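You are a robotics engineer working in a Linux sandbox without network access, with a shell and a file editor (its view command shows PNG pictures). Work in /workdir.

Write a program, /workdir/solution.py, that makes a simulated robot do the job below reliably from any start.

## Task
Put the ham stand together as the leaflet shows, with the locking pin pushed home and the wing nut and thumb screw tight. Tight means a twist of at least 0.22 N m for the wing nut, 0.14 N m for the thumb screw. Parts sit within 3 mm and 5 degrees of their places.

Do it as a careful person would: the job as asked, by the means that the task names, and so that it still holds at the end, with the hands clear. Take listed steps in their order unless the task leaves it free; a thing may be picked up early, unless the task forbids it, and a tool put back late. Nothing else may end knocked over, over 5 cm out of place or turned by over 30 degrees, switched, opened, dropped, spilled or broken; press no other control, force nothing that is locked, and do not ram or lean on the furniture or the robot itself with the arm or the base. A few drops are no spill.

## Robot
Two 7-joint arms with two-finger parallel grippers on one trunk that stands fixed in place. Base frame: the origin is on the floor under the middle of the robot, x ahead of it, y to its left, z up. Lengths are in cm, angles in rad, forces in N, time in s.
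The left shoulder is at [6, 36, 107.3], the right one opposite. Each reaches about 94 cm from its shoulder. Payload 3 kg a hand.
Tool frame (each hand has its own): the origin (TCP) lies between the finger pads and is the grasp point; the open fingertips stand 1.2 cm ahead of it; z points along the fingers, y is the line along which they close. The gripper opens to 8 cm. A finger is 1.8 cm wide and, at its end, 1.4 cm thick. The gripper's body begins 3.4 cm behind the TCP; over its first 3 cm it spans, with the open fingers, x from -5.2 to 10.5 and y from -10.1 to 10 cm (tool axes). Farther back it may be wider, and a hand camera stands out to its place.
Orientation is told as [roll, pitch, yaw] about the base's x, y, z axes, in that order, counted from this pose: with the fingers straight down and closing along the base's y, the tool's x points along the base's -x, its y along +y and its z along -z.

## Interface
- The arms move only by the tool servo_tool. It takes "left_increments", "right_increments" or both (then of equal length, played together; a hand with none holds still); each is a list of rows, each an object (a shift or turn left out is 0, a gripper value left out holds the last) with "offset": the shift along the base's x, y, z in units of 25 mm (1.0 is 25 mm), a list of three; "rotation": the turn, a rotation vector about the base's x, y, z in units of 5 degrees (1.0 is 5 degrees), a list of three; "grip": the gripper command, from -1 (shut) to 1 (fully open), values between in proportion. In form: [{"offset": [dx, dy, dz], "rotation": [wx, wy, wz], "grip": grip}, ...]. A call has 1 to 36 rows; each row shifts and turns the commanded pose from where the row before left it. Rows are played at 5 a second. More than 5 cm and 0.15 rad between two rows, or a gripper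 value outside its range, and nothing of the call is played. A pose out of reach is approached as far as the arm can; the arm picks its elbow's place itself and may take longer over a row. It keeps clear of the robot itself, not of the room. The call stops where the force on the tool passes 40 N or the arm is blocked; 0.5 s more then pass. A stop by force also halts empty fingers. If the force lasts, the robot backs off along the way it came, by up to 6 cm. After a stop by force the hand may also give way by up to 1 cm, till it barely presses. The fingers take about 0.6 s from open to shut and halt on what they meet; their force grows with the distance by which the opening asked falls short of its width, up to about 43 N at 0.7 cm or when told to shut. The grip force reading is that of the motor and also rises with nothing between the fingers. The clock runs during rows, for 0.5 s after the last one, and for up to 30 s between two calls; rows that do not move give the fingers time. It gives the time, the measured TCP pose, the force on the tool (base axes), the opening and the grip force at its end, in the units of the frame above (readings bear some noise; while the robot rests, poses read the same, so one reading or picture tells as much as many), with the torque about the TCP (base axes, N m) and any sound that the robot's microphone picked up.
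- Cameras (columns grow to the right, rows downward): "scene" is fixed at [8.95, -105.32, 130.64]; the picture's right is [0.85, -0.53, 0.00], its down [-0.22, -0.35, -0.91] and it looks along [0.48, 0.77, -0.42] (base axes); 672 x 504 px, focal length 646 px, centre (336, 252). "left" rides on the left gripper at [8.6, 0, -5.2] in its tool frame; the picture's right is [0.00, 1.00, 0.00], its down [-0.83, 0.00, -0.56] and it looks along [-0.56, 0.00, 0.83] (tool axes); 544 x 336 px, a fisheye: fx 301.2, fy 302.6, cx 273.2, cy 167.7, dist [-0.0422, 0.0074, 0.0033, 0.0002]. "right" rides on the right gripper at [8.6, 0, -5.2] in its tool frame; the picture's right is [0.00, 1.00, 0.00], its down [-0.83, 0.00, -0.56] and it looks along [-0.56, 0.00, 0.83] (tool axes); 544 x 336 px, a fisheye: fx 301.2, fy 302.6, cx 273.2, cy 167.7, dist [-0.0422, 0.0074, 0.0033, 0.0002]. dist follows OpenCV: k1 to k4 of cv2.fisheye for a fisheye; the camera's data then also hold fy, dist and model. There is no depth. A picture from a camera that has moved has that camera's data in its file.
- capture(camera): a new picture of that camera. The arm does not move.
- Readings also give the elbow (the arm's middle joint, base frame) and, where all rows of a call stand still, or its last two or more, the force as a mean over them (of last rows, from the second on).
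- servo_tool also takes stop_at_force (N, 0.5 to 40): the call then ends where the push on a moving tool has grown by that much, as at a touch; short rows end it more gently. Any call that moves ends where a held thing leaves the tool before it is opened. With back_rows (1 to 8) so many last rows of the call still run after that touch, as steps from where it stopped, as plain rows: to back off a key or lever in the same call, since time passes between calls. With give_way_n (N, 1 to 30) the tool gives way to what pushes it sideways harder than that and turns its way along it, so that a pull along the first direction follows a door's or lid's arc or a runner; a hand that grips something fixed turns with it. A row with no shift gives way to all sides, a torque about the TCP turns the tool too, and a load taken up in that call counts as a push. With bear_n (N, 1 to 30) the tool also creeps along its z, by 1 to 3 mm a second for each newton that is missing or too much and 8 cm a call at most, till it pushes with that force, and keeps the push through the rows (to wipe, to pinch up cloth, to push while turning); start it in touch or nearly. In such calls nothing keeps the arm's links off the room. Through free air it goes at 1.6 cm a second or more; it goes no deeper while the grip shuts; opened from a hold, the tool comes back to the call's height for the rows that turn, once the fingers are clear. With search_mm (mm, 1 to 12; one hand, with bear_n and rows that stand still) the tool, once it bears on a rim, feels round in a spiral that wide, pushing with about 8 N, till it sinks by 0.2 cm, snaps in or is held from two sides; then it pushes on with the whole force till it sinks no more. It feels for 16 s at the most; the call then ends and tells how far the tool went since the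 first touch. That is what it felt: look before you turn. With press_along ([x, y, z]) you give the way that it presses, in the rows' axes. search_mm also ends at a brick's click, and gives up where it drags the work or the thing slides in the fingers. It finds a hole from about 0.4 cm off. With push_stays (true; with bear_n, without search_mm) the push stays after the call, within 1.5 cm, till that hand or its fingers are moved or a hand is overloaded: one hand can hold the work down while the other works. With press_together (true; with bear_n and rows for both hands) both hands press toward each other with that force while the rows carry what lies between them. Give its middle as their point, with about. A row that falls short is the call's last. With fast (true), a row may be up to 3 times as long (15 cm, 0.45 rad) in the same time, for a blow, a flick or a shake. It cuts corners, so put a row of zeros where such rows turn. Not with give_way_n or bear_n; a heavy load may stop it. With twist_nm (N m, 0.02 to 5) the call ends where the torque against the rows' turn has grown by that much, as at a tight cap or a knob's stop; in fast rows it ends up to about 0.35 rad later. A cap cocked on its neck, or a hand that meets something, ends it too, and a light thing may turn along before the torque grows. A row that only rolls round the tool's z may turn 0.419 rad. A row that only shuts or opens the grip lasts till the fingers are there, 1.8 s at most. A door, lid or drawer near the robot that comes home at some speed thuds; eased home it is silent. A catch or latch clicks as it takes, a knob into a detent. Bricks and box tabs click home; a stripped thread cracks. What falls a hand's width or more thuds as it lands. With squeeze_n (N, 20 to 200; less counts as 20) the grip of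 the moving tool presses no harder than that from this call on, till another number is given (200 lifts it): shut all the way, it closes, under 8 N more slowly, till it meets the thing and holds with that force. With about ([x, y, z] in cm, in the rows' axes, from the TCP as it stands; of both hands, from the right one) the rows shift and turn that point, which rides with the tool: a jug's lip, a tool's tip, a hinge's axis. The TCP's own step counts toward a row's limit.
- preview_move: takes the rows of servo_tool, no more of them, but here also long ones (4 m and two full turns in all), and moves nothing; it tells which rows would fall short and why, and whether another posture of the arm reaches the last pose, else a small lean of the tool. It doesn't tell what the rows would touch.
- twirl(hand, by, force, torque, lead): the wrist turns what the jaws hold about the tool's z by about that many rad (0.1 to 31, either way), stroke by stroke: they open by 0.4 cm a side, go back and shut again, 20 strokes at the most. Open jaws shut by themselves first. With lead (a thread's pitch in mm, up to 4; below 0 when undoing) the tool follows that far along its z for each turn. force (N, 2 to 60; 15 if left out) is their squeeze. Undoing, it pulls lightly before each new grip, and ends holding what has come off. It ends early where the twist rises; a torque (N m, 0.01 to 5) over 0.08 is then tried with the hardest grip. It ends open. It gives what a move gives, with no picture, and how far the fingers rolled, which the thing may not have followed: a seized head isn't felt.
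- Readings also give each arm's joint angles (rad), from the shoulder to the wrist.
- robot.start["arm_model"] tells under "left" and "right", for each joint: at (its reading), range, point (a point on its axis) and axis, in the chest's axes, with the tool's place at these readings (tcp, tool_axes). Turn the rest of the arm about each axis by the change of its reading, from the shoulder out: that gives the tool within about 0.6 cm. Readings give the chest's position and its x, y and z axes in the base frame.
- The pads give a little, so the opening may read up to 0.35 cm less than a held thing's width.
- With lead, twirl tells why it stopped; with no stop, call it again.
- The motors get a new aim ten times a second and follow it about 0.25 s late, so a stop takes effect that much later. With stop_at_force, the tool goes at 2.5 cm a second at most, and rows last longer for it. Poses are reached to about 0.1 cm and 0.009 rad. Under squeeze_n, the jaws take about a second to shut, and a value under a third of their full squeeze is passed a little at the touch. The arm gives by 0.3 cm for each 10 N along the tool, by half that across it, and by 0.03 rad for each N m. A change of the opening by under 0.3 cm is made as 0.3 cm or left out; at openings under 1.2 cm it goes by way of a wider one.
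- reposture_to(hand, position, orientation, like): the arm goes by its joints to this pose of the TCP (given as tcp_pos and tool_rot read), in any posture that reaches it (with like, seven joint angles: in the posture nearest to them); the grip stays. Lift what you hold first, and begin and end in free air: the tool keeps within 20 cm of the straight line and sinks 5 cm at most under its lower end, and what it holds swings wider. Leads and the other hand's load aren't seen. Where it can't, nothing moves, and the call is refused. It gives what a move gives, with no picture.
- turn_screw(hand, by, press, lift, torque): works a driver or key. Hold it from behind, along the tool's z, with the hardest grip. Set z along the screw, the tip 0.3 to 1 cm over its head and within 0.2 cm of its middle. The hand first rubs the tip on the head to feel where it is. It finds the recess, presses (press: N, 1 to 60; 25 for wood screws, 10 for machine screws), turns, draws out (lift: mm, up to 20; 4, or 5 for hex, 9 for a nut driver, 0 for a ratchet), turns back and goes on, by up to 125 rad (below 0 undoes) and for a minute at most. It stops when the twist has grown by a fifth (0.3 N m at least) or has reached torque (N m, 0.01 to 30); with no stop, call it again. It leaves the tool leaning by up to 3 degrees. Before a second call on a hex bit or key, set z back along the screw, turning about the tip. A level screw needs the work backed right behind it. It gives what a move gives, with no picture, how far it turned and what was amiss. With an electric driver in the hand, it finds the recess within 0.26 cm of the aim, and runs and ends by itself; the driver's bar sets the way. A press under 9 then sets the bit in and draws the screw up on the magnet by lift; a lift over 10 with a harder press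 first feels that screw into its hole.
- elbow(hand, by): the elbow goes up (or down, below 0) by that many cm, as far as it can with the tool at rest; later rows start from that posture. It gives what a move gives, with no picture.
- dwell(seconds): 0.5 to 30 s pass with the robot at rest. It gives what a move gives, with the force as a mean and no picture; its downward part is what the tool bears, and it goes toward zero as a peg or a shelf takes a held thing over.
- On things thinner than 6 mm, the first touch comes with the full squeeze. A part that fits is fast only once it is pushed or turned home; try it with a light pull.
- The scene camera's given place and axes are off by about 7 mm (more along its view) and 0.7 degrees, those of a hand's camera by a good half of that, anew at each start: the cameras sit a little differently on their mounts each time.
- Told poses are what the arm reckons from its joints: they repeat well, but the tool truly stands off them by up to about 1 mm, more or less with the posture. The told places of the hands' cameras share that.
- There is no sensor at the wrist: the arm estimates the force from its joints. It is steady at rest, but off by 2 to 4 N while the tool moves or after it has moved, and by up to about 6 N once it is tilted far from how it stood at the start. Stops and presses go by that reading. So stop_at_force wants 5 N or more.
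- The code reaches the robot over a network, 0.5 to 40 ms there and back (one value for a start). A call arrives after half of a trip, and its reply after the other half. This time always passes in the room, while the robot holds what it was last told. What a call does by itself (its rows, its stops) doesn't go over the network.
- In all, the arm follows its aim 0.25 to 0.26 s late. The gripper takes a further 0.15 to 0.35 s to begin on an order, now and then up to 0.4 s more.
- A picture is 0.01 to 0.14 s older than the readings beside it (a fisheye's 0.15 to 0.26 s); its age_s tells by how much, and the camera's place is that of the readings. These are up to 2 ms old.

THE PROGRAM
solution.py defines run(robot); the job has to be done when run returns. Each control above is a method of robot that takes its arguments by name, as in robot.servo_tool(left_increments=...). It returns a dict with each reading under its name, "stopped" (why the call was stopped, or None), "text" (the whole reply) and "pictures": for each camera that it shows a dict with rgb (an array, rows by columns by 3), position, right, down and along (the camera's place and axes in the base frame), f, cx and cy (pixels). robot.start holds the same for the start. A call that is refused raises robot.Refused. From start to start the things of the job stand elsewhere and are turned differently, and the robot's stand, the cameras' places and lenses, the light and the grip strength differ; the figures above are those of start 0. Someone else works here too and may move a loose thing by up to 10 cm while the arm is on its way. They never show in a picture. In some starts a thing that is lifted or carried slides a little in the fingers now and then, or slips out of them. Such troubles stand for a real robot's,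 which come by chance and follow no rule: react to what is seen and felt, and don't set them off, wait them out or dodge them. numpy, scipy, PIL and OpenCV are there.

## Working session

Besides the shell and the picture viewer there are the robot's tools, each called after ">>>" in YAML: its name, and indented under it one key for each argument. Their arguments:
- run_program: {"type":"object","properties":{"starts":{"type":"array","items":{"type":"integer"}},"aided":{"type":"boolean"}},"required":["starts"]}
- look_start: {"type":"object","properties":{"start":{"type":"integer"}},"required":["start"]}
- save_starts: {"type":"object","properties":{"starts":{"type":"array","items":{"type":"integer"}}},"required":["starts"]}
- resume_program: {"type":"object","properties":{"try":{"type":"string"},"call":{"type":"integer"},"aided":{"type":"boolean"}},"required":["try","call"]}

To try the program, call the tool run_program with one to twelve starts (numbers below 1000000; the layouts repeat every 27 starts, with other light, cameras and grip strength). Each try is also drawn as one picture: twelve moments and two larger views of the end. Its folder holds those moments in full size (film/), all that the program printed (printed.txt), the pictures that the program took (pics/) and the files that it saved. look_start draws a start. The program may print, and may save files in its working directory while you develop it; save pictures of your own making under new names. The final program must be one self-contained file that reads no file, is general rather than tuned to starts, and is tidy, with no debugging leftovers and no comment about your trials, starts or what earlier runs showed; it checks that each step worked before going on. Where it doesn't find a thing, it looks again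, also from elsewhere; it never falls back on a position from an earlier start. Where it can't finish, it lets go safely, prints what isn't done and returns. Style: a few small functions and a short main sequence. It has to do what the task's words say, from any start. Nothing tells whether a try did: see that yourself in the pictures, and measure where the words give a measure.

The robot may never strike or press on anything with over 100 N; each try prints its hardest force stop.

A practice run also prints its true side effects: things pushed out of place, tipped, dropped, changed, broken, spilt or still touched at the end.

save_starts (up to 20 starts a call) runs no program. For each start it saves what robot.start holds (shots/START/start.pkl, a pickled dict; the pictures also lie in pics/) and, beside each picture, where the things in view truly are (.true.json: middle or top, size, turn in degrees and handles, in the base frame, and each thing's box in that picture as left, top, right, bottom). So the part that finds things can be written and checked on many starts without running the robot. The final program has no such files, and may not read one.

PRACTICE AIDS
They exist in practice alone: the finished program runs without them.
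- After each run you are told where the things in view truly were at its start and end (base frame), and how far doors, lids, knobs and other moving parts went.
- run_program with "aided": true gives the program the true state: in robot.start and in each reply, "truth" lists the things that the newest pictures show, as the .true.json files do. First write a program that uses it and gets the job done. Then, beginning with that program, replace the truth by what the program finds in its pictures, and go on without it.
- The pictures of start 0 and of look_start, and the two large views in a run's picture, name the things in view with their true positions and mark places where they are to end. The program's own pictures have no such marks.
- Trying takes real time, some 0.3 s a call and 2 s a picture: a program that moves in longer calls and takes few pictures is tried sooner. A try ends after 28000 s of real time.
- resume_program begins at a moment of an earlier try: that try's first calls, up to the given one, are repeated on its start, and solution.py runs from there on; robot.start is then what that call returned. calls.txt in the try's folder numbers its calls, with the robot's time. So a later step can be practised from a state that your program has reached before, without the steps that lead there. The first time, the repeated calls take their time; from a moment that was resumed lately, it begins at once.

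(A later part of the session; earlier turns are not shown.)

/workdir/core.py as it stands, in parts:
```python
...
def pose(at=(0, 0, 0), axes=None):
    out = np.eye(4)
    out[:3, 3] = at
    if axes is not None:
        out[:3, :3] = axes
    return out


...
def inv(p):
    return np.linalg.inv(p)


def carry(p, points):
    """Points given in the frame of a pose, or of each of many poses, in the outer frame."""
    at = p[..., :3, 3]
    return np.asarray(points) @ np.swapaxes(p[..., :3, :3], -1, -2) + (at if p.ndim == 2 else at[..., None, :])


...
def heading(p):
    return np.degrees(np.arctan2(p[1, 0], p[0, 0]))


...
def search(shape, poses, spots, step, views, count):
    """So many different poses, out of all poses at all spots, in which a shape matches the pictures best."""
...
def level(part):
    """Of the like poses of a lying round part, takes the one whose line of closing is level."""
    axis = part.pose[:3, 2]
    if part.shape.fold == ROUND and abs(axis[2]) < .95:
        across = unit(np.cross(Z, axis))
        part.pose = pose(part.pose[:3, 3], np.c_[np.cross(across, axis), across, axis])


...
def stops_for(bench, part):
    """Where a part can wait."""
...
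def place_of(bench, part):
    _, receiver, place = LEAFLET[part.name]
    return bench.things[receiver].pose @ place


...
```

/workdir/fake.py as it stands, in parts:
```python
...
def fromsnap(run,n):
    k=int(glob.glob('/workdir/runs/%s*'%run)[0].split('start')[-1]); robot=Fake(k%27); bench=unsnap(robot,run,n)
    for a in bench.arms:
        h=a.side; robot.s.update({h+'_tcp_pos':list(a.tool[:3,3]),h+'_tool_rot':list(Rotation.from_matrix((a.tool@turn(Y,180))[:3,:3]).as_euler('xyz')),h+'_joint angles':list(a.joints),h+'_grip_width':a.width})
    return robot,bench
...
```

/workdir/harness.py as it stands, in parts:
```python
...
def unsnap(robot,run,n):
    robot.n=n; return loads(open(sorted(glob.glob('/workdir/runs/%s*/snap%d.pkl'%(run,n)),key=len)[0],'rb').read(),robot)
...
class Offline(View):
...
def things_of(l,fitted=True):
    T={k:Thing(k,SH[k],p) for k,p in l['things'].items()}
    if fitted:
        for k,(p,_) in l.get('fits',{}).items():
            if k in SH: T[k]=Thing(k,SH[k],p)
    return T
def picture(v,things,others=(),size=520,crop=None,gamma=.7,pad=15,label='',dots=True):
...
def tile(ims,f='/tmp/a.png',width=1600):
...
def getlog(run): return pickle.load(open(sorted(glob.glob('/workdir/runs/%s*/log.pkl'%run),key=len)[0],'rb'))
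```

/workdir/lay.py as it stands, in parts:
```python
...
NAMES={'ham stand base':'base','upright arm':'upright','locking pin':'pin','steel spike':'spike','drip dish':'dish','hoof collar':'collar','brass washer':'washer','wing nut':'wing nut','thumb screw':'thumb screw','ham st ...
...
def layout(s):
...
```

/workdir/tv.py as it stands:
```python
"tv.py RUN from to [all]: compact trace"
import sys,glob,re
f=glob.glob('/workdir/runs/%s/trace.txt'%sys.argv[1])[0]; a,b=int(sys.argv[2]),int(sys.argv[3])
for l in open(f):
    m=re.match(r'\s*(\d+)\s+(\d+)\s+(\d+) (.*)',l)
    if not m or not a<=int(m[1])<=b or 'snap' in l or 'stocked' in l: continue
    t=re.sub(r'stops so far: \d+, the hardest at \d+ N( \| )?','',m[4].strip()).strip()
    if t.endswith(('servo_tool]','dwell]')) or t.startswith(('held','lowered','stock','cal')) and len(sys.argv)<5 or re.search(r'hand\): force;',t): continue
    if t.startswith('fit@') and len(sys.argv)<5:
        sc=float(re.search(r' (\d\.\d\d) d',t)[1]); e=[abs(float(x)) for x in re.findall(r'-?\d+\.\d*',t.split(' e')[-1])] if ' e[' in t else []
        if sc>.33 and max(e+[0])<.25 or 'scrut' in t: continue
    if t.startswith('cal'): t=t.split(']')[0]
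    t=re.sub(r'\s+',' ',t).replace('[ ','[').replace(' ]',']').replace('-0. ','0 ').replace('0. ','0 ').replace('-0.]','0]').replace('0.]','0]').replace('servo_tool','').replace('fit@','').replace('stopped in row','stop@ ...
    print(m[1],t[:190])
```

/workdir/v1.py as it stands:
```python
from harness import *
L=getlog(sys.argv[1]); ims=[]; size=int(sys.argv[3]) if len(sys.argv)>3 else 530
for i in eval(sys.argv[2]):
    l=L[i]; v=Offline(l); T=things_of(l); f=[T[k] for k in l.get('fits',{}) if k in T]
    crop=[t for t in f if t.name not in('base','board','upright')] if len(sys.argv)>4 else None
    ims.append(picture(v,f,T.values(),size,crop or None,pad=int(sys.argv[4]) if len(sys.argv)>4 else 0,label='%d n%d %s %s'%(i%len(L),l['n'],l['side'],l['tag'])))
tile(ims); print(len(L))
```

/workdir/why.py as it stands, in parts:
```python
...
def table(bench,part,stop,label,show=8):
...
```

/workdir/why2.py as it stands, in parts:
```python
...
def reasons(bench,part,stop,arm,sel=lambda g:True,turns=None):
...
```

View /tmp/a.png

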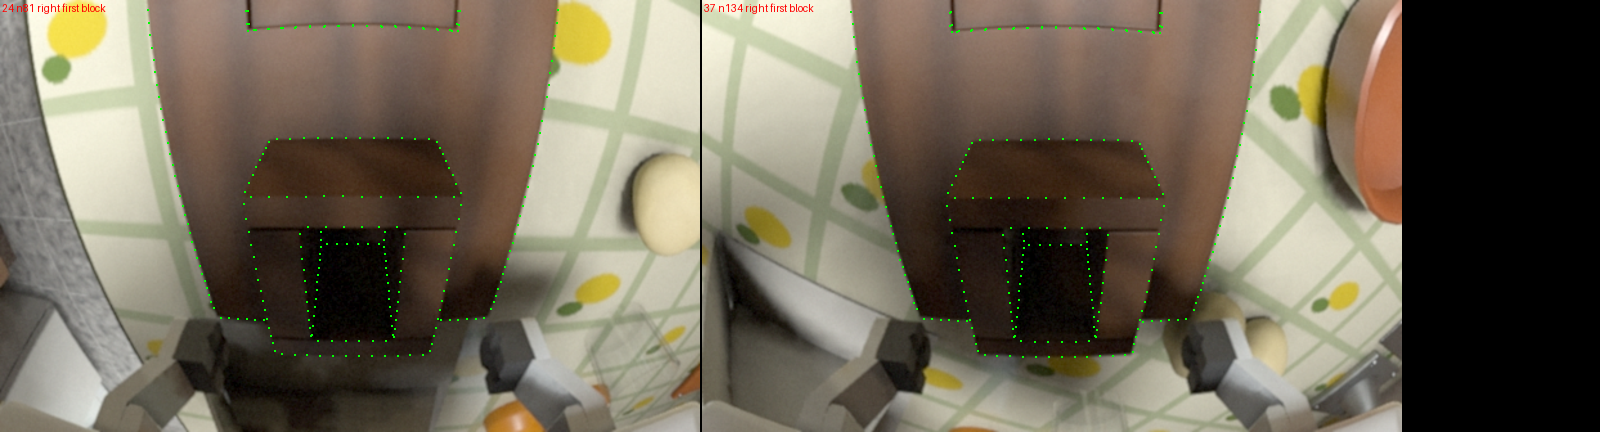

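```bash
cd /workdir && echo $PYTHONPATH && cat > x1.py <<'E'
from harness import *
for n in (77,130,144,222):
    b=unsnap(type('R',(),{})(),'029_start2',n); B=b.things['base'].pose; bd=b.first[0]
    print(n,'base',B[:3,3].round(1),round(heading(B),1),'local',carry(inv(bd),B[:3,3]).round(1),'socket',carry(B,(-13.5,0,0)).round(1), 'board',b.things['board'].pose[:3,3].round(1))
L=getlog('029_start2')
for i in (24,25,37,38): print(i,L[i]['n'],L[i]['tool'][:3,3].round(1),round(heading(L[i]['tool'])))
E
python x1.py; python - <<'E'
import sys; sys.path.insert(0,'/workdir')
from lay import *
for s in range(27):
    T=layout(s); bd=T['board'].pose; B=T['base'].pose
    print(s,bd[:2,3].round(1),B[:2,3].round(1),round(heading(B)),carry(inv(bd),B[:3,3])[:2].round(1),end=' | ')
E
```

```text
77 base [ 67.2 -17.7  80. ] 92.2 local [39.8  0.2  0. ] socket [ 67.7 -31.2  80. ] board [66.5 22.  80. ]
130 base [ 69.7 -15.   80. ] 120.9 local [37.1  2.7 -0. ] socket [ 76.6 -26.6  80. ] board [66.1 23.6 80. ]
144 base [ 59.8 -18.4  80. ] -167.6 local [40.4 -7.2  0. ] socket [ 73.  -15.5  80. ] board [66.1 23.6 80. ]
222 base [65.6 -9.2 80. ] 161.5 local [31.3 -1.5 -0. ] socket [ 78.4 -13.5  80. ] board [66.1 23.6 80. ]
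24 81 [ 67.8 -31.3  90.2] 92
25 95 [ 44.   26.8 120. ] -180
37 134 [ 76.6 -26.5  90.2] 121
38 149 [72.4 18.9 88.6] -2
0 [66.5 27. ] [ 63.9 -13.6] -86 [40.6 -2.6] | 1 [66.5  7. ] [ 69.8 -33.8] -92 [40.8  3.3] | 2 [66.5 22. ] [ 67.2 -17.8] 92 [39.8  0.7] | 3 [71.5 12. ] [ 72.8 -27.6] -90 [39.6  1.3] | 4 [66.5 27. ] [ 60.  -12.5] 91 [39.5 -6.5] | 5 [71.5 17. ] [ 69.1 -25.3] -89 [42.3 -2.4] | 6 [71.5 17. ] [ 71.8 -23. ] -94 [40.   0.3] | 7 [71.5  7. ] [ 70.4 -34.4] -98 [41.4 -1.1] | 8 [66.5 22. ] [ 71.8 -19.3] -91 [41.3  5.3] | 9 [71.5 12. ] [ 70.5 -27.8] -94 [39.8 -1. ] | 10 [71.5 27. ] [ 72.8 -15. ] -91 [42.   1.3] | 11 [71.5 17. ] [ 69.9 -24.1] -97 [41.1 -1.6] | 12 [76.5 22. ] [ 74.7 -20.3] -89 [42.3 -1.8] | 13 [66.5 27. ] [ 65.3 -13.1] -96 [40.1 -1.2] | 14 [71.5 12. ] [ 65.4 -29.8] -82 [41.8 -6.1] | 15 [71.5 12. ] [ 71.3 -28.9] -86 [40.9 -0.2] | 16 [71.5 17. ] [ 72.3 -22.9] -90 [39.9  0.8] | 17 [71.5 27. ] [ 69. -14.] -92 [41.  -2.5] | 18 [66.5 12. ] [ 62.9 -28.7] -97 [40.7 -3.6] | 19 [76.5 22. ] [ 76.6 -18.6] -92 [40.6  0.1] | 20 [66.5  7. ] [ 63.6 -33.5] -81 [40.5 -2.9] | 21 [71.5 27. ] [ 71.  -13.1] -91 [40.1 -0.5] | 22 [66.5 27. ] [ 68.6 -13.3] 104 [40.3  2.1] | 23 [76.5 22. ] [ 73.5 -18.5] -94 [40.5 -3. ] | 24 [66.5 17. ] [ 61.7 -24.6] -96 [41.6 -4.8] | 25 [66.5 12. ] [ 72.  -28.9] 90 [40.9  5.5] | 26 [71.5  7. ] [ 74.3 -34.4] -83 [41.4  2.8] | 
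```

```bash
cd /workdir && python tv.py 029_start10 0 900 | cut -c1-170 | grep -v 'close\|inspected' | head -120
```

```text
0 INSTALL first block
86 pick first block left cost 8.8 w6.00 at [0 -0.88 3.98] z [0 0.71 -0.71] to [68. -28. 83.]
116 INSTALL second block
116 pick second block left cost 11.5 w2.60 at [0.47 0.12 1.72] z [-0.5 0 -0.87] to [69. -15. 86.]
131 Trouble with the second block: the second block has slipped out
131 at install:1455 stand_in:1277 offer:1270 fetch:1226 pick:1139 move:471 follow:465 play:458 note:454
171 pick collar left cost 4.0 w2.20 at [3.05 -0.1 7.09] z [0 0.26 -0.97] to [67. 3. 83.]
191 hover v47 collar 0.40 d[0.2 -0.09 -0.56] [3.3 4.6 -0.1] e[0 -0.2 0.4]
200 bear left 5 [-0.01 0.04 -0.01] [-0.1 0.1 0] [-1.4, 0.5, 4.7] [-18.32 36.51 149.48]
204 pick spike left cost 3.5 w2.36 at [0 0 2.95] z [0 0 -1.] to [60 13. 81.]
226 hover v53 board 0.33 d[0.01 -0.01 0.03] [-0.1 0 -0.2] e[-0.1 -0.1 0]
234 pick pin left cost 6.8 w1.96 at [-0.4 0 7.] z [1. 0 0] to [67. -2. 84.]
263 pick spike right cost 3.3 w2.36 at [0 0 2.95] z [0 0 -1.] to [60 13. 81.]
294 pick spike right cost 3.3 w2.36 at [0 0 2.95] z [0 0 -1.] to [61. 13. 82.]
325 Trouble with the second block: the second block gets no nearer to its place
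325 at install:1455 stand_in:1277 offer:1270 fetch:1230
329 INSTALL spike
329 pick spike right cost 0.9 w2.36 at [0 0 2.95] z [0 0 -1.] to [73. -28. 81.]
356 INSTALL dish
356 pick dish left cost 5.0 w7.00 at [0.47 0 2.12] z [-0.5 0 -0.87] to [73. -15. 83.]
391 INSTALL upright
391 pick upright left cost 0.8 w3.00 at [0.9 0 19.19] z [0.26 0 -0.97] to [73. -2. 81.]
423 INSTALL pin
423 pick collar left cost 5.2 w2.20 at [3.05 3.2 4.11] z [0 -0.26 -0.97] to [60 13. 81.]
454 pick collar right cost 3.3 w2.20 at [3.05 0 7.1] z [0 0 -1.] to [60 13. 81.]
488 pick collar right cost 3.3 w2.20 at [3.05 0 7.1] z [0 0 -1.] to [61. 13. 81.]
515 pick collar left cost 3.3 w2.20 at [3.05 0 7.1] z [0 0 -1.] to [60 13. 81.]
546 pick collar left cost 3.3 w2.20 at [3.05 0 7.1] z [0 0 -1.] to [61. 13. 81.]
574 Trouble with the pin: the pin gets no nearer to its place
574 at install:1455 lock:1327 offer:1270 fetch:1230
626 pick collar left cost 4.4 w2.20 at [3.05 0.28 6.98] z [0 -0.71 -0.71] to [60 13. 81.]
656 pick collar left cost 4.5 w2.20 at [3.05 0.28 6.98] z [0 -0.71 -0.71] to [60 13. 81.]
686 bear left 5 [0 0 0] [-0.1 0 0] [-1.5, 0.9, 3.1] [-19.48 21.09 30.97]
690 pick collar left cost 5.6 w2.20 at [3.05 -0.28 6.98] z [0 0.71 -0.71] to [60 13. 81.]
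719 pick collar left cost 6.4 w2.20 at [3.05 -0.2 7.05] z [0 0.5 -0.87] to [60 13. 81.]
746 bear left 5 [-0.01 -0.01 0] [0.1 -0.1 0] [1.3, 0.4, 2.0] [-19.49 21. 30.82]
750 pick collar left cost 7.0 w2.20 at [3.05 3.2 4.11] z [0 -0.26 -0.97] to [60 13. 81.]
780 Trouble with the pin: the pin gets no nearer to its place
780 at install:1455 lock:1327 offer:1270 fetch:1230
784 INSTALL collar
784 pick collar right cost 0.6 w2.20 at [3.05 0 7.1] z [0 0 -1.] to [73. -4. 101.]
815 bear right 5 [-0.02 -0.01 0] [0 0 0] [2.0, 2.8, 2.2] [0.12 0.02 0.21]
819 INSTALL washer
819 pick washer right cost 3.9 w2.45 at [0 0 1.45] z [0 0 -1.] to [73. -1. 101.]
830 [830 ] stop@ 2 (right hand): the held thing left the tool; 
830 Trouble with the washer: the washer has slipped out
830 at install:1455 stand_in:1277 offer:1270 fetch:1226 pick:1139 move:471 follow:465 play:458 note:454
866 Trouble with the washer: the right arm finds no free way
866 at install:1451 take_stock:1090 looks:969 look:961 travel:549 route:541
870 INSTALL wing nut
870 pick wing nut left cost 0.9 w3.94 at [0 -0.1 1.99] z [0 0.26 -0.97] to [73. -1. 102.]
898 bear left 5 [-0.03 -0.04 -0.62] [0.1 -0.2 0] [-0.2, 0.3, 4.6] [0.9 0.06 0.2]
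```

```bash
cd /workdir && python tv.py 029_start10 898 1230 | cut -c1-170 | grep -v 'close\|inspected\|stroke\|twist' | head -50; sed -n '/^ *116 /,/^ *131 /p' runs/029_start10/trace.txt | cut -c1-200; python - <<'E'
from harness import *
for n in (86,819,870,1058,1219):
    b=unsnap(type('R',(),{})(),'029_start10',n); B=b.things['base'].pose
    print(n,B[:3,3].round(1),round(heading(B),1))
E
```

```text
898 bear left 5 [-0.03 -0.04 -0.62] [0.1 -0.2 0] [-0.2, 0.3, 4.6] [0.9 0.06 0.2]
925 tighten v172 wing nut 0.25 d[0 0.01 -0.06] [0.2 -0.2 6.2] e[0 0 0.1]
939 tighten v173 wing nut 0.32 d[0.01 0.01 -0.02] [0.2 -0.1 -5.4] e[0.1 0 0.1]
967 tighten v175 wing nut 0.27 d[-0.01 0 -0.02] [0 -0.1 20.6] e[0.1 0 0]
995 tighten v177 wing nut 0.31 d[-0.01 0.01 -0.03] [-0.2 0 14.] e[0 0 0]
1009 tighten v178 wing nut 0.31 d[0 0 0.03] [-0.4 -0.1 20] e[0.1 0 0.1]
1037 tighten v180 wing nut 0.29 d[0.01 -0.01 -0.03] [-0.4 0.1 4.8] e[0.1 0 0.1]
1039 [1039 ] stop@ 2 (right hand): the torque grew by the amount asked; 
1043 [1043 ] stop@ 1 (right hand): the torque grew by the amount asked; 
1047 [1047 ] stop@ 1 (right hand): the torque grew by the amount asked; 
1051 [1051 ] stop@ 1 (right hand): the torque grew by the amount asked; 
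1058 inspect v181 wing nut 0.27 d[-0.08 0.07 -0.11] [-1.1 2.9 0.8] e[0 0 0]
1058 INSTALL thumb screw
1058 pick thumb screw right cost 8.6 w0.72 at [-0.68 0 1.38] z [0.97 0 -0.26] to [61. 11. 82.]
1062 pick v182 thumb screw 0.29 d[0.06 0.11 0.02] [0 0.1 0.8] e[0.1 0 0.1]
1074 pick v183 thumb screw 0.22 d[-0.02 0.04 0.01] [-7.8 -5. -3.4] e[0.1 0.1 0.1]
1077 hover v184 thumb screw 0.32 d[0.08 -0.1 -0.16] [-4.2 0.9 3.3] e[0.1 -0.2 -0.1]
1080 hover v185 thumb screw 0.14 d[0 -0.02 0.01] [-1.5 -0.8 -2.1] e[0 -0.1 -0.1]
1080 hover v185 thumb screw 0.18 d[0.12 0.09 -1.02] [-23. -18.6 -2.4] e[0.2 0 -1.1]
1081 [1081 ] stop@ 4 (right hand): the force on the tool passed its limit at 42 N (the readings are from after the stop); 
1082 [1082 ] the right wrist leant on something, up to 36 N | stop@ 3 (right hand): the force on the tool passed its limit at 50 N (the readings are from after the stop);
1083 [1083 ] the right wrist leant on something, up to 46 N | stop@ 7 (right hand): the force on the tool passed its limit at 61 N (the readings are from after the stop);
1084 [1084 ] the right wrist leant on something, up to 27 N |
1085 [1085 ] the right wrist leant on something, up to 14 N | stop@ 3 (right hand): the force on the tool passed its limit at 49 N (the readings are from after the stop);
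1086 [1086 ] the right wrist leant on something, up to 11 N |
1088 [1088 ] the right wrist leant on something, up to 6 N |
1088 bear right 5 [0.08 0.01 -0.04] [-0.2 -0.1 -0.3] [-2.4, 4.5, 5.3] [-22.18 21.1 74.87]
1089 [1089 ] the right tool went since the first touch: [0.11, -0.22, -0.17] | the right wrist leant on something, up to 13 N |
1089 bear right 6 3 [0.12 -0.22 -0.17] [-0.7 -0.6 -0.8] [-1.1, 1.3, 6.9] [-22.34 20.83 75.85]
1091 [1091 ] heard: thud |
1092 [1092 ] the right wrist leant on something, up to 13 N | heard: thud |
1093 [1093 dwell] the right wrist leant on something, up to 9 N |
1094 put_down v186 thumb screw 0.21 d[0.07 -0.14 -0.13] [-8.3 -3.2 -7.7] e[28.2 27.8 82.8]
1095 [1095 ] the right wrist leant on something, up to 11 N |
1151 Trouble with the thumb screw: the thumb screw is not in sight
1151 at install:1455 screw_on:1407 offer:1270 fetch:1229 put_down:1191 locate:1069
1215 Trouble with the thumb screw: the thumb screw is not in sight
1215 at install:1451 take_stock:1088 locate:1069
1221 clock 2212 real 3204
 116  309  505     fit@inspect v31 first block 0.64 d[ 0.    0.04 -0.  ] [-0.1 -0.7  0.5] e[-0.1 -0.1  0. ]
 116  309  505     fit@inspect v31 base 0.55 d[-0.03  0.03  0.02] [-0. -0.  0.] e[-0.2 -0.   0. ]
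 116  309  505    inspected [-0.03  0.05  0.81]
 116  309  505 == snap 116 first block
 116  309  505 INSTALL second block
 116  309  509   pick second block left cost 11.5 w2.60 at [0.47 0.12 1.72] z [-0.5   0.   -0.87] to [ 69. -15.  86.]
 121  328  526     fit@pick v32 second block 0.63 d[-0.05 -0.01  0.03] [-0. -0. -0.] e[-0.  -0.1  0.1]
 131  338  544 Trouble with the second block: the second block has slipped out
86 [ 72.8 -15.1  80. ] -90.6
819 [ 72.8 -15.1  80. ] -90.6
870 [ 72.8 -15.1  80. ] -90.6
1058 [ 72.8 -15.1  80. ] -90.6
1219 [ 78.6 -20.6  80. ] -90.5
```

```bash
cd /workdir && cat > x1.py <<'E'
from harness import *
for run in ('029_start0','029_start1','029_start2','029_start10'):
    L=getlog(run); last={}
    for i,l in enumerate(L):
        for t in l['truth']:
            if NAMES.get(t['name']) in('base','board'):
                c=np.r_[t['centre'][:2],t['yaw']]; k=t['name'][-5:]
                if k in last and abs(c-last[k]).max()>.6: print(run,i,'n',l['n'],l['tag'],k,last[k].round(1),'->',c.round(1))
                if k not in last or abs(c-last[k]).max()>.6: last[k]=c
E
python x1.py; ls runs/029_start10 runs/029_start10/film; python - <<'E'
from harness import *
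L=getlog('029_start10')
for i in range(183,192): print(i,L[i]['n'],L[i]['side'],L[i]['tool'][:3,3].round(),L[i]['tool'][:3,2].round(2))
E
```

```text
029_start0 200 n 957 upright board [ 66.5  27.  -90. ] -> [ 64.5  29.8 -85. ]
029_start0 201 n 960 upright board [ 64.5  29.8 -85. ] -> [ 63.8  30.4 -83. ]
029_start1 89 n 413 pin  base [ 69.8 -33.8 -92. ] -> [  72.7  -33.8 -101. ]
029_start1 90 n 417 pin  base [  72.7  -33.8 -101. ] -> [ 71.1 -33.6 -96. ]
029_start2 25 n 95 first block  base [ 67.2 -17.8  92. ] -> [ 69.7 -15.  121. ]
029_start2 27 n 101 first block board [ 66.5  22.  -90. ] -> [ 66.1  23.6 -92. ]
029_start2 38 n 149 second block  base [ 69.7 -15.  121. ] -> [ 65.6  -9.2 162. ]
029_start10 186 n 1094 thumb screw  base [ 72.8 -15.  -91. ] -> [ 76.3 -15.  -88. ]
029_start10 187 n 1098 thumb screw  base [ 76.3 -15.  -88. ] -> [ 78.6 -20.6 -91. ]
runs/029_start10:
calls.txt
film
film.png
log.pkl
pics
printed.txt
snap1058.pkl
snap116.pkl
snap1219.pkl
snap171.pkl
snap329.pkl
snap356.pkl
snap391.pkl
snap423.pkl
snap626.pkl
snap784.pkl
snap819.pkl
snap86.pkl
snap870.pkl
solution.py
trace.txt

runs/029_start10/film:
00_0s.png
01_50s.png
02_124s.png
03_247s.png
04_367s.png
05_523s.png
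06_730s.png
07_1020s.png
08_1321s.png
09_1625s.png
10_1902s.png
11_2212s.png
183 1074 right [59.  7. 86.] [ 0.23 -0.26 -0.94]
184 1077 right [61. 12. 86.] [-0.1   0.26 -0.96]
185 1080 right [61. 12. 83.] [-0.06  0.33 -0.94]
186 1094 right [63. 10. 88.] [-0.31  0.59 -0.74]
187 1098 left [64. 11. 93.] [-0.24  0.09 -0.97]
188 1101 left [61. 13. 93.] [-0.  0. -1.]
189 1104 left [61. 13. 93.] [ 0.  0. -1.]
190 1108 right [ 57. -32.  89.] [-0.09 -0.5  -0.86]
191 1111 right [ 56. -38.  90.] [-0. -0. -1.]
```

```bash
cd /workdir && python tv.py 029_start0 100 860 | cut -c1-150 | grep  'INSTALL\|pick .*cost\|Trouble' | head -50; cat > x2.py <<'E'
from why2 import *
def fromrun(run,n,name):
    robot,bench=fromsnap(run,n); part=bench.things[name]; level(part); kind=part.shape; G=place_of(bench,part)
    return bench,part,Stop(part.pose,LIFT),Stop(G,G[:3,2]*(kind.stroke+1.2),0,24 if kind is NUT else None)
if __name__=='__main__':
    bench,part,a,b=fromrun(sys.argv[1],int(sys.argv[2]),sys.argv[3]); print(a.pose[:3,3].round(1),b.pose[:3,3].round(1))
    table(bench,part,a,'src'); table(bench,part,b,'tgt'); st=stops_for(bench,part); print(len(st),'stops')
    for w in sys.argv[4:]: print(w); reasons(bench,part,a if w[0]=='s' else b,bench.arms[w[1]=='r'])
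E
python x2.py 029_start0 104 'second block' sl;  python x2.py 029_start10 423 pin tl
```

```text
104 INSTALL second block
104 pick wing nut left cost 7.5 w3.94 at [0 -1.07 1.34] z [0 0.87 0.5] to [57. 3. 84.]
143 pick collar left cost 4.0 w2.20 at [3.05 -3.1 4.12] z [0 0 -1.] to [58. -6. 83.]
172 pick spike left cost 3.7 w2.36 at [0 0 2.95] z [0 0 -1.] to [56. 13. 81.]
200 pick pin right cost 7.6 w1.96 at [0.68 0 7.18] z [-0.97 0 -0.26] to [69. -8. 84.]
240 pick spike right cost 3.3 w2.36 at [0 0 2.95] z [0 0 -1.] to [56. 13. 81.]
269 Trouble with the second block: the second block gets no nearer to its place
312 pick spike right cost 3.3 w2.36 at [0 0 2.95] z [0 0 -1.] to [56. 13. 81.]
342 pick spike right cost 3.3 w2.36 at [0 0 2.95] z [0 0 -1.] to [55. 13. 81.]
375 pick spike right cost 3.3 w2.36 at [0 0 2.95] z [0 0 -1.] to [55. 13. 81.]
404 pick spike right cost 3.3 w2.36 at [0 0 2.95] z [0 0 -1.] to [55. 13. 81.]
434 pick spike left cost 3.4 w2.36 at [0.1 0 2.94] z [-0.26 0 -0.97] to [56. 13. 81.]
468 Trouble with the second block: the second block gets no nearer to its place
470 INSTALL spike
470 pick spike right cost 0.9 w2.36 at [0 0 2.95] z [0 0 -1.] to [65. -26. 81.]
500 INSTALL dish
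500 pick upright left cost 3.6 w3.00 at [4. 0 19.2] z [0 0 -1.] to [75. 39. 81.]
535 pick upright left cost 3.6 w3.00 at [1. 0 19.2] z [0 0 -1.] to [75. 39. 81.]
565 pick upright left cost 4.6 w3.00 at [-0.8 0 19.15] z [-0.5 0 -0.87] to [75. 39. 81.]
593 pick upright left cost 4.9 w3.00 at [-1.28 0 19.08] z [0.71 0 -0.71] to [75. 39. 81.]
682 Trouble with the dish: the upright is not in sight
789 pick pin right cost 5.3 w1.96 at [0.4 0 7.] z [-1. 0 0] to [51. 15. 82.]
823 pick dish left cost 1.1 w7.00 at [0 0 1.7] z [0 0 -1.] to [64. -14. 83.]
855 INSTALL upright
855 pick collar left cost 3.4 w2.20 at [3.05 0 7.1] z [0 0 -1.] to [68. 5. 83.]
[76.3 22.5 82.2] [ 69.4 -25.8  82.9]
  src left -x-15:3 -x0:3 -x15:4 -x30:6 -y0:1 -y30:4 +y0:4 +y30:3 +x-15:3 +x0:3 +x15:4 +x30:5
  src right 
  tgt left 
  tgt right -x-30:4 -x-15:1 -x0:0 -x15:0 -x30:1 -y0:2 +y0:4 +x-15:1 +x0:0 +x15:0 +x30:1
196 stops
sl
    ('x', 0.0, -0.0, -1.0) [ 0.  -0.4  3.4] []
    ('x', 0.3, -0.0, -1.0) [ 0.  -0.2  2.2] []
    ('x', 0.5, -0.0, -0.9) [ 0.  -0.8  4. ] []
    ('x', -0.3, 0.0, -1.0) [0.  0.  2.2] []
    ('y', 0.0, -0.0, -1.0) [0.  0.1 1.3] []
    ('y', 0.0, 0.5, -0.9) [0.5 0.1 1.7] []
    ('y', 0.0, -0.3, -1.0) [-0.2  0.1  1.6] ['upr*-0.8']
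    ('x', 0.7, -0.0, -0.7) [ 0.  -0.9  4. ] ['IK']
    ('x', -0.7, 0.0, -0.7) [ 0.  -0.3  4. ] ['IK']
    ('x', -0.5, 0.0, -0.9) [ 0.  -0.4  4. ] ['IK']
[67.2 -2.3 83.9] [75.1 -1.6 85.2]
  src left 
  src right 
  tgt left +y-45:5 +y-30:7 +y45:5 +y60:3
  tgt right +y60:5
90 stops
tl
    ('y', 0.9, 0.2, -0.4) [-0.4  0.   7.6] []
    ('y', 0.7, 0.3, -0.6) [0.5 0.  7.5] []
    ('y', 0.5, 0.4, -0.7) [0.6 0.  7.4] []
    ('y', 0.5, -0.0, -0.9) [0.8 0.  7.5] []
    ('y', 0.5, -0.4, -0.7) [0.6 0.  7.4] ['col-0.1']
    ('y', 0.3, 0.5, -0.8) [-0.9  0.   7.2] ['upr-0.2']
    ('y', 0.3, -0.5, -0.8) [-0.9  0.   7.2] ['upr-0.0', 'col-0.1']
    ('y', 0.7, -0.0, -0.7) [-0.7  0.   7.7] ['upr-0.5']
    ('y', 1.0, 0.1, -0.2) [-0.2  0.   7.9] ['f0-0.6']
    ('y', 0.3, -0.0, -1.0) [0.4 0.  7.1] ['upr-0.6', 'col-0.0']
```

```bash
cd /workdir && sed -n '/^ *281  *[0-9]* *[0-9]* INSTALL/,/^ *431 .*INSTALL/p' runs/029_start1/trace.txt | cut -c1-250 | grep -v 'scrut\|close\| cal ' | sed 's/; the commanded pose.*//; s/  */ /g' | head -70
```

```text
 281 545 811 INSTALL pin
 281 545 813 pick pin left cost 9.0 w1.96 at [0.82 0. 7.48] z [-0.87 0. -0.5 ] to [ 73. -21. 85.]
 285 555 822 fit@pick v63 pin 0.33 d[ 0.08 0.02 -0. ] [0. 0.1 0.4] e[0.1 0. 0. ]
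 297 566 834 fit@pick v64 pin 0.35 d[-0.29 0.02 0. ] [ 0.1 0.5 -0.1] e[-0.3 0. 0.1]
 297 566 834 held 1.88 tilt 30
 300 571 842 fit@hover v65 pin 0.28 d[-0.12 0.04 -0.11] [0.7 1.9 0.5] e[-0.4 0.1 -0. ]
 300 571 842 fit@hover v65 base 0.65 d[ 0.11 0.22 -0.01] [-0.1 -0.1 -0. ] e[0.1 0.1 0. ]
 303 573 846 fit@hover v66 pin 0.27 d[ 0.03 -0.02 -0.01] [ 0.8 -0. -0.3] e[-0.4 0. -0.1]
 303 573 846 fit@hover v66 base 0.56 d[ 0.05 0.05 -0.02] [-0.1 -0.1 -0.4] e[ 0.2 0.1 -0. ]
 304 574 848 Trouble with the pin: the right hand finds no room to hold the base
 304 574 848 at install:1455 lock:1330 hold_base:1316
 308 580 857 fit@hover v67 pin 0.34 d[0.02 0.01 0.01] [-0.1 -0.2 0.1] e[-0.4 0.1 -0.1]
 308 580 857 fit@hover v67 board 0.51 d[-0.09 0.02 0. ] [ 0. -0. 0.1] e[-0.1 0. 0. ]
 311 583 862 fit@hover v68 pin 0.37 d[ 0.01 0. -0.02] [-0.1 0.1 0.1] e[-0.4 0. -0.1]
 311 583 862 fit@hover v68 board 0.55 d[ 0.03 -0.02 -0.01] [-0. 0. -0.1] e[-0.1 0. 0. ]
 318 594 877 [318 servo_tool] stopped in row 30 (left hand): force; 
 319 596 881 bear left 5 [ 0.01 -0.01 -0.01] [-0.1 0.1 0.1] [-1.2, 1.4, 6.3] [ 8.32 22.14 2.93]
 319 596 881 lowered [ 0.01 0.04 -0. ] [-0.3 0.3 0.1]
 323 601 887 fit@put_down v69 pin 0.39 d[ 0.01 -0.06 -0.01] [ 1.4 0.3 -0.2] e[-0.4 0. 0. ]
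 336 625 911 stock ('pin',)
 375 720 1013 stocked
 375 720 1013 == snap 375 stock
 375 720 1015 pick pin left cost 8.6 w1.96 at [0.35 0. 7.2 ] z [-0.87 0. -0.5 ] to [ 73. -20. 85.]
 380 737 1031 fit@pick v85 pin 0.35 d[0.24 0.02 0.02] [ 0.1 0.1 -0. ] e[0.2 0. 0. ]
 392 749 1044 fit@pick v86 pin 0.36 d[-0.42 -0.01 0.02] [ 0.3 0.3 -0.5] e[-0.3 -0. 0.1]
 392 749 1044 held 1.9 tilt 30
 395 754 1054 fit@hover v87 pin 0.28 d[-0.05 -0. 0.01] [-0. -0.1 -0.1] e[-0.3 0. 0. ]
 395 754 1054 fit@hover v87 base 0.54 d[ 0.24 0.16 -0.01] [-0. -0. -0.4] e[ 0.2 0.1 -0. ]
 398 756 1059 fit@hover v88 pin 0.27 d[-0.02 -0.01 -0. ] [-0. 0.1 -0.2] e[-0.3 0. 0. ]
 398 756 1059 fit@hover v88 base 0.53 d[ 0.04 0.07 -0.01] [-0. -0.2 -0. ] e[ 0.2 0.2 -0. ]
 404 774 1095 bear right 28 [ 0.13 -0.05 -0.31] [0.2 0.2 0. ] [-11.7, 0.5, 28.0] 
 410 779 1107 [410 servo_tool] stops so far: 1, the hardest at 40 N | stopped in row 5 (right hand): the force on the tool passed its limit at 40 N (the readings are from after the stop)
 411 787 1133 [411 servo_tool] the left tool went since the first touch: [5.16, 0.01, 0.22] | stops so far: 1, the hardest at 40 N
 411 787 1133 bear left 15 3 [ 5.21 -0.18 0.12] [1.1 4.3 1.9] [-9.5, 1.1, -0.5] [-0.55 0.55 4.57]
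 412 788 1135 [412 dwell] stops so far: 1, the hardest at 40 N
 413 788 1136 fit@lock v89 pin 0.29 d[-0.29 0.02 0.05] [ 0.3 -2.5 -0.9] e[-0.3 0.1 -0.1]
 413 788 1136 fit@lock v89 base 0.11 d[ 0.02 -0.05 0.02] [0.1 0. 0.2] e[-2.6 0.2 0. ]
 413 788 1136 Trouble with the pin: the pin does not go home
 413 788 1136 at install:1455 lock:1339
 414 792 1147 [414 servo_tool] stops so far: 1, the hardest at 40 N
 415 796 1156 [415 servo_tool] stops so far: 1, the hardest at 40 N
 416 797 1158 [416 dwell] stops so far: 1, the hardest at 40 N
 417 797 1159 fit@hover v90 pin 0.36 d[-0.03 -0.02 0.03] [ 0.9 0.9 -0.1] e[-0.5 0. -0. ]
 417 797 1159 fit@hover v90 board 0.47 d[-0.04 0.04 0.01] [0. 0.1 0.1] e[-0.1 0. 0. ]
 418 799 1163 [418 servo_tool] stops so far: 1, the hardest at 40 N
 419 800 1165 [419 dwell] stops so far: 1, the hardest at 40 N
 420 800 1165 fit@hover v91 pin 0.35 d[-0.04 -0.01 0.02] [ 0.1 -0.6 -0.4] e[-0.5 0. 0.1]
 420 800 1165 fit@hover v91 board 0.43 d[ 0.02 -0.04 0.03] [-0. -0. -0.2] e[-0. 0. 0.]
 421 801 1167 [421 servo_tool] stops so far: 1, the hardest at 40 N
 422 802 1168 [422 servo_tool] stops so far: 1, the hardest at 40 N
 423 803 1171 [423 servo_tool] stops so far: 1, the hardest at 40 N
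 423 803 1171 lowered [ 0. -0.01 0.01] [-0.1 0.2 0.1]
 424 804 1174 [424 servo_tool] stops so far: 1, the hardest at 40 N
 425 806 1176 [425 servo_tool] stops so far: 1, the hardest at 40 N
 426 807 1178 [426 dwell] stops so far: 1, the hardest at 40 N
 427 807 1179 fit@put_down v92 pin 0.42 d[ 0.14 -0.01 0.02] [ 0.7 -0.2 0.5] e[-0.3 0. 0.1]
 428 808 1181 [428 servo_tool] stops so far: 1, the hardest at 40 N
 429 810 1184 [429 servo_tool] stops so far: 1, the hardest at 40 N
 430 812 1187 [430 servo_tool] stops so far: 1, the hardest at 40 N
 431 814 1190 [431 servo_tool] stops so far: 1, the hardest at 40 N
 431 814 1190 == snap 431 pin
 431 814 1190 INSTALL collar
```

```bash
cd /workdir && python v1.py 029_start1 "[63,64,65,88,89,92]" 520 25
```

```text
228
```

View /tmp/a.png

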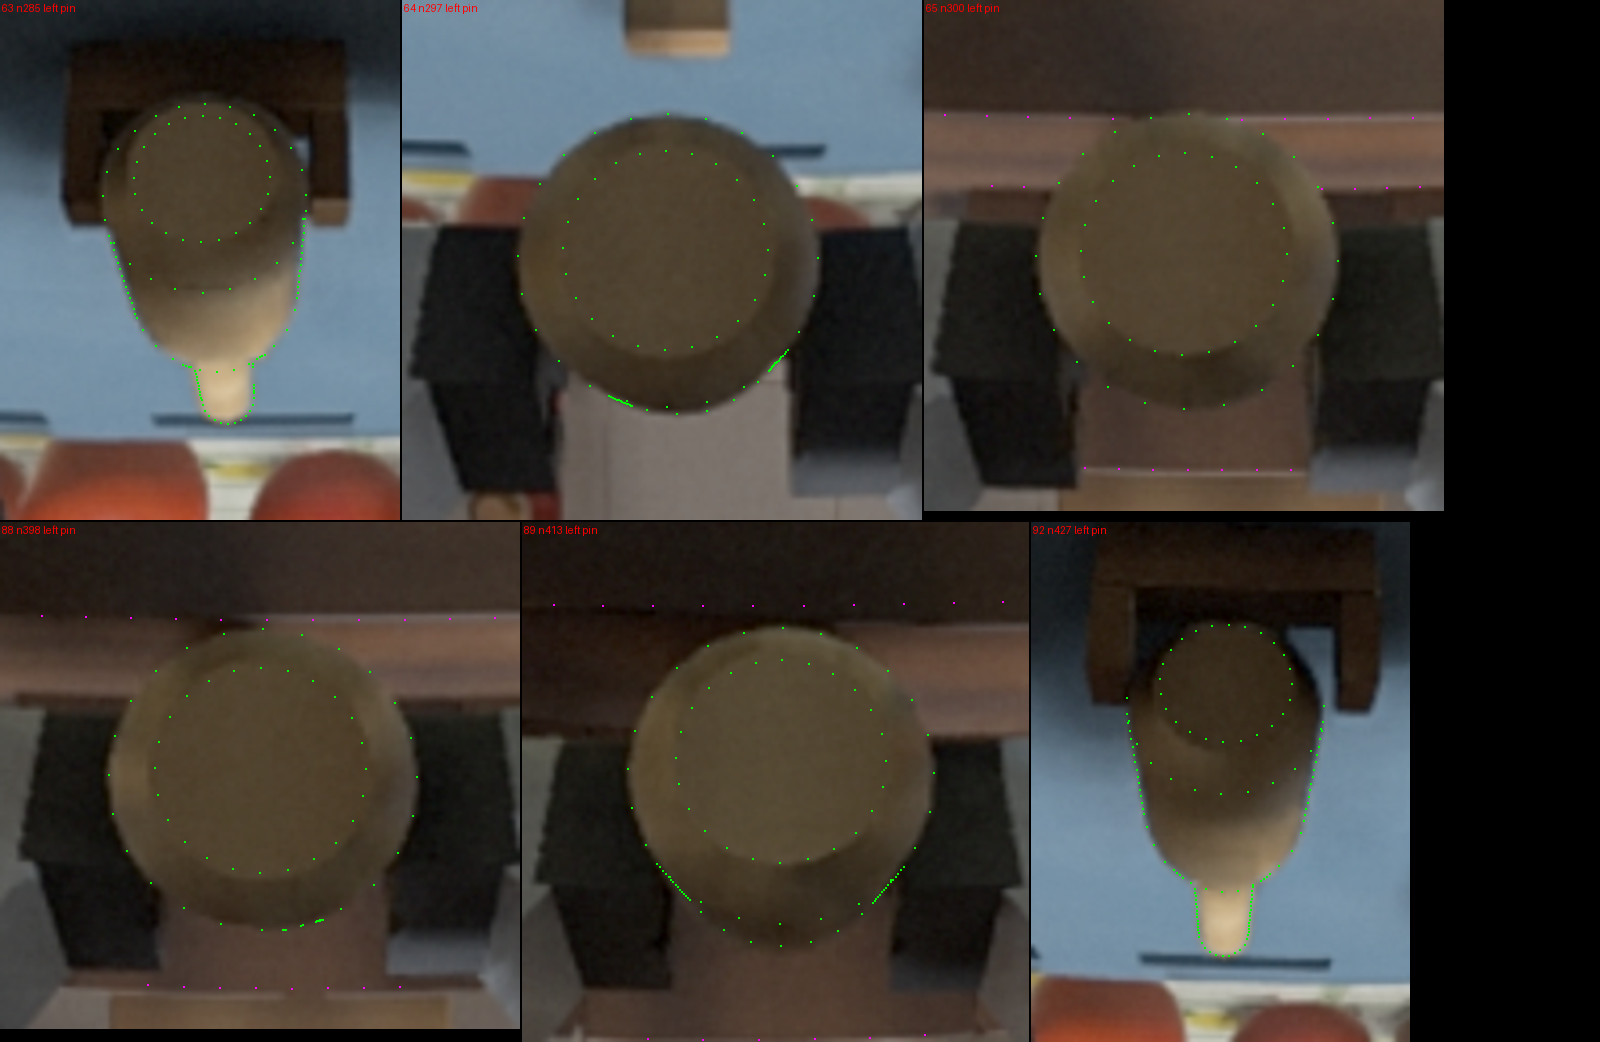

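```bash
cd /workdir && sed -n '/^ *1232  *[0-9]* *[0-9]* INSTALL/,/^ *1275 /p' runs/029_start1/trace.txt | cut -c1-220 | grep -v 'scrut\|close\| cal \|N$' | sed 's/; the commanded pose.*//; s/  */ /g' | head -32; python - <<'E'
from harness import *
L=getlog('029_start1'); print([(i,l['n']) for i,l in enumerate(L) if 1232<l['n']<1275])
E
```

```text
1232 2309 3439 INSTALL thumb screw
1232 2309 3441 pick thumb screw right cost 0.6 w2.90 at [0. 0. 3.95] z [ 0. 0. -1.] to [ 72. -26. 107.]
1236 2318 3451 fit@pick v196 thumb screw 0.31 d[ 0.13 0.02 -0.02] [-0. 0. -2.1] e[0. 0. 0.]
1244 2326 3464 fit@pick v197 thumb screw 0.33 d[0.02 0.01 0.01] [-3.6 2. 2.2] e[ 0. -0. 0.1]
1244 2326 3464 held 2.85 tilt 0
1247 2334 3478 fit@hover v198 thumb screw 0.32 d[-0.01 0.01 -0.01] [ 0. -0. -0.3] e[ 0. 0.1 -0. ]
1247 2334 3478 fit@hover v198 collar 0.58 d[-0.06 -0.01 -0.01] [0. 0.1 1.4] e[-0. -0. 0.1]
1250 2336 3482 fit@hover v199 thumb screw 0.33 d[-0.02 -0.02 0.01] [-0.5 1.2 0.9] e[-0. -0. 0.]
1250 2336 3482 fit@hover v199 collar 0.60 d[-0.02 0. -0.02] [-0.2 -0. 0.2] e[-0. -0. 0.1]
1257 2344 3494 bear right 5 [ 0. -0.01 -0.22] [-0.3 0.2 -0.1] [-0.7, -0.9, 4.5] [2.36 0.04 0.35]
1261 2348 3501 fit@inspect v200 thumb screw 0.23 d[-0.05 0. -0.08] [-1.5 0.5 -0.4] e[ 2.1 17.6 26. ]
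1261 2348 3501 fit@inspect v200 collar 0.59 d[-0.01 0.01 -0.02] [ 0. 0. -0.] e[-0. -0. 0.1]
1264 2353 3507 fit@inspect v201 thumb screw 0.17 d[-0.11 0.13 -0.22] [-1.3 -1.8 -0.1] e[ 2. 17.7 25.8]
1264 2353 3507 fit@inspect v201 collar 0.61 d[-0. -0. -0.01] [ 0. -0. 0.] e[-0. -0. 0.1]
1267 2358 3514 fit@inspect v202 thumb screw 0.19 d[ 0.02 -0.29 0.11] [ 2.1 -1.3 -1.7] e[ 2. 17.4 25.9]
1267 2358 3514 fit@inspect v202 collar 0.63 d[-0.01 0. -0.01] [-0. -0. 0.1] e[-0.1 -0. 0.1]
1271 2369 3526 Trouble with the thumb screw: the thumb screw is not in its place
1271 2369 3526 at install:1455 screw_on:1411 inspect:1262
1271 2369 3526 stock ('thumb screw',)
1346 2588 3817 stocked
1346 2588 3817 == snap 1346 stock
1346 2588 3849 Trouble with the thumb screw: there is no way to grasp the thumb screw and carry it to its place
1346 2588 3849 at install:1455 screw_on:1407 offer:1270 fetch:1224 make_room:1215
1350 2624 3879 == snap 1350 thumb screw
1352 2629 3884 clock 2629 real 3884
[(196, 1236), (197, 1244), (198, 1247), (199, 1250), (200, 1261), (201, 1264), (202, 1267), (203, 1271)]
```

```bash
cd /workdir
cat > x3.py <<'E'
import re,glob,collections,numpy as np,sys
S=collections.defaultdict(list)
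for f in glob.glob('/workdir/runs/%s*/trace.txt'%sys.argv[1]):
    for l in open(f):
        m=re.search(r'fit@(\w+) v\d+ ([a-z ]+) (\d\.\d\d) d.* e\[(.*)\]',l)
        if m and np.abs(np.array(m[4].split(),float)).max()<.35: S[m[2].split()[-1],m[1]].append(float(m[3]))
        m=re.search(r'close ([a-z ]+) (\d\.\d+)',l)
        if m: S[m[1].split()[-1],'close'].append(float(m[2]))
for n in sorted({k[0] for k in S}):
    print('%-8s'%n,'  '.join('%s %d:%.2f/%.2f'%(k[1][:5],len(v),min(v),np.median(v)) for k,v in sorted(S.items()) if k[0]==n))
E
python x3.py 029; sed -n '/^ *222 .*pick/,/^ *234 /p' runs/029_start2/trace.txt | cut -c1-200 | head
```

```text
base     hover 71:0.00/0.50  inspe 16:0.39/0.58  turn_ 2:0.46/0.47
block    hover 11:0.39/0.46  inspe 5:0.37/0.40  pick 12:0.42/0.59  put_d 1:0.72/0.72
board    hover 68:0.00/0.46
collar   close 5:0.53/0.56  hover 48:0.47/0.59  inspe 6:0.58/0.61  pick 46:0.40/0.58  put_d 20:0.52/0.60  scrut 5:0.53/0.56
dish     close 5:0.46/0.47  hover 8:0.32/0.37  inspe 4:0.45/0.49  pick 8:0.38/0.41  scrut 5:0.46/0.47
nut      close 13:0.13/0.47  hover 17:0.17/0.44  inspe 3:0.27/0.55  pick 17:0.14/0.46  put_d 6:0.27/0.35  scrut 9:0.45/0.47  tight 26:0.25/0.51
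pin      close 3:0.45/0.50  hover 8:0.27/0.36  lock 1:0.29/0.29  pick 10:0.29/0.35  put_d 4:0.34/0.43  scrut 3:0.44/0.50
screw    close 29:0.17/0.22  hover 8:0.14/0.32  pick 8:0.22/0.30  put_d 1:0.30/0.30  scrut 4:0.28/0.30
spike    hover 28:0.33/0.44  inspe 4:0.37/0.46  pick 28:0.38/0.46  put_d 10:0.44/0.48
upright  close 19:0.22/0.28  hover 29:0.41/0.54  inspe 10:0.40/0.53  pick 16:0.45/0.56  put_d 3:0.56/0.57  scrut 1:0.58/0.58  tight 2:0.51/0.54
washer   hover 4:0.46/0.59  inspe 1:0.35/0.35  pick 6:0.44/0.49  put_d 1:0.53/0.53
 222  555  782   pick second block left cost 2.6 w6.00 at [ 0.   -0.6   3.35] z [ 0.    0.5  -0.87] to [ 52. -10.  83.]
 227  574  798     fit@pick v56 second block 0.65 d[-0.09 -0.02 -0.  ] [ 0.   0.1 -0.2] e[-0. -0.  0.]
 230  577  802    [230 servo_tool] stopped in row 3 (left hand): force; 
 230  577  802 Trouble with the second block: the hand met something on its way to the second block
 230  577  802    at install:1455 stand_in:1277 offer:1270 fetch:1226 pick:1132
 234  583  809 == snap 234 second block
```

```bash
cd /workdir && cat > x4.py <<'E'
from harness import *
ims=[]
for run,ids in (('029_start1',[196,197,199,200]),('029_start10',[182,183,184]),('029_start2',[56])):
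    L=getlog(run)
    for i in ids:
        l=L[i]; v=Offline(l); T=things_of(l); f=[T[k] for k in l.get('fits',{}) if k in T]
        ims.append(picture(v,f,T.values(),395,f[:1],pad=14,label='%s %d'%(run,i)))
tile(ims)
E
python x4.py
```

```text
(no output)
```

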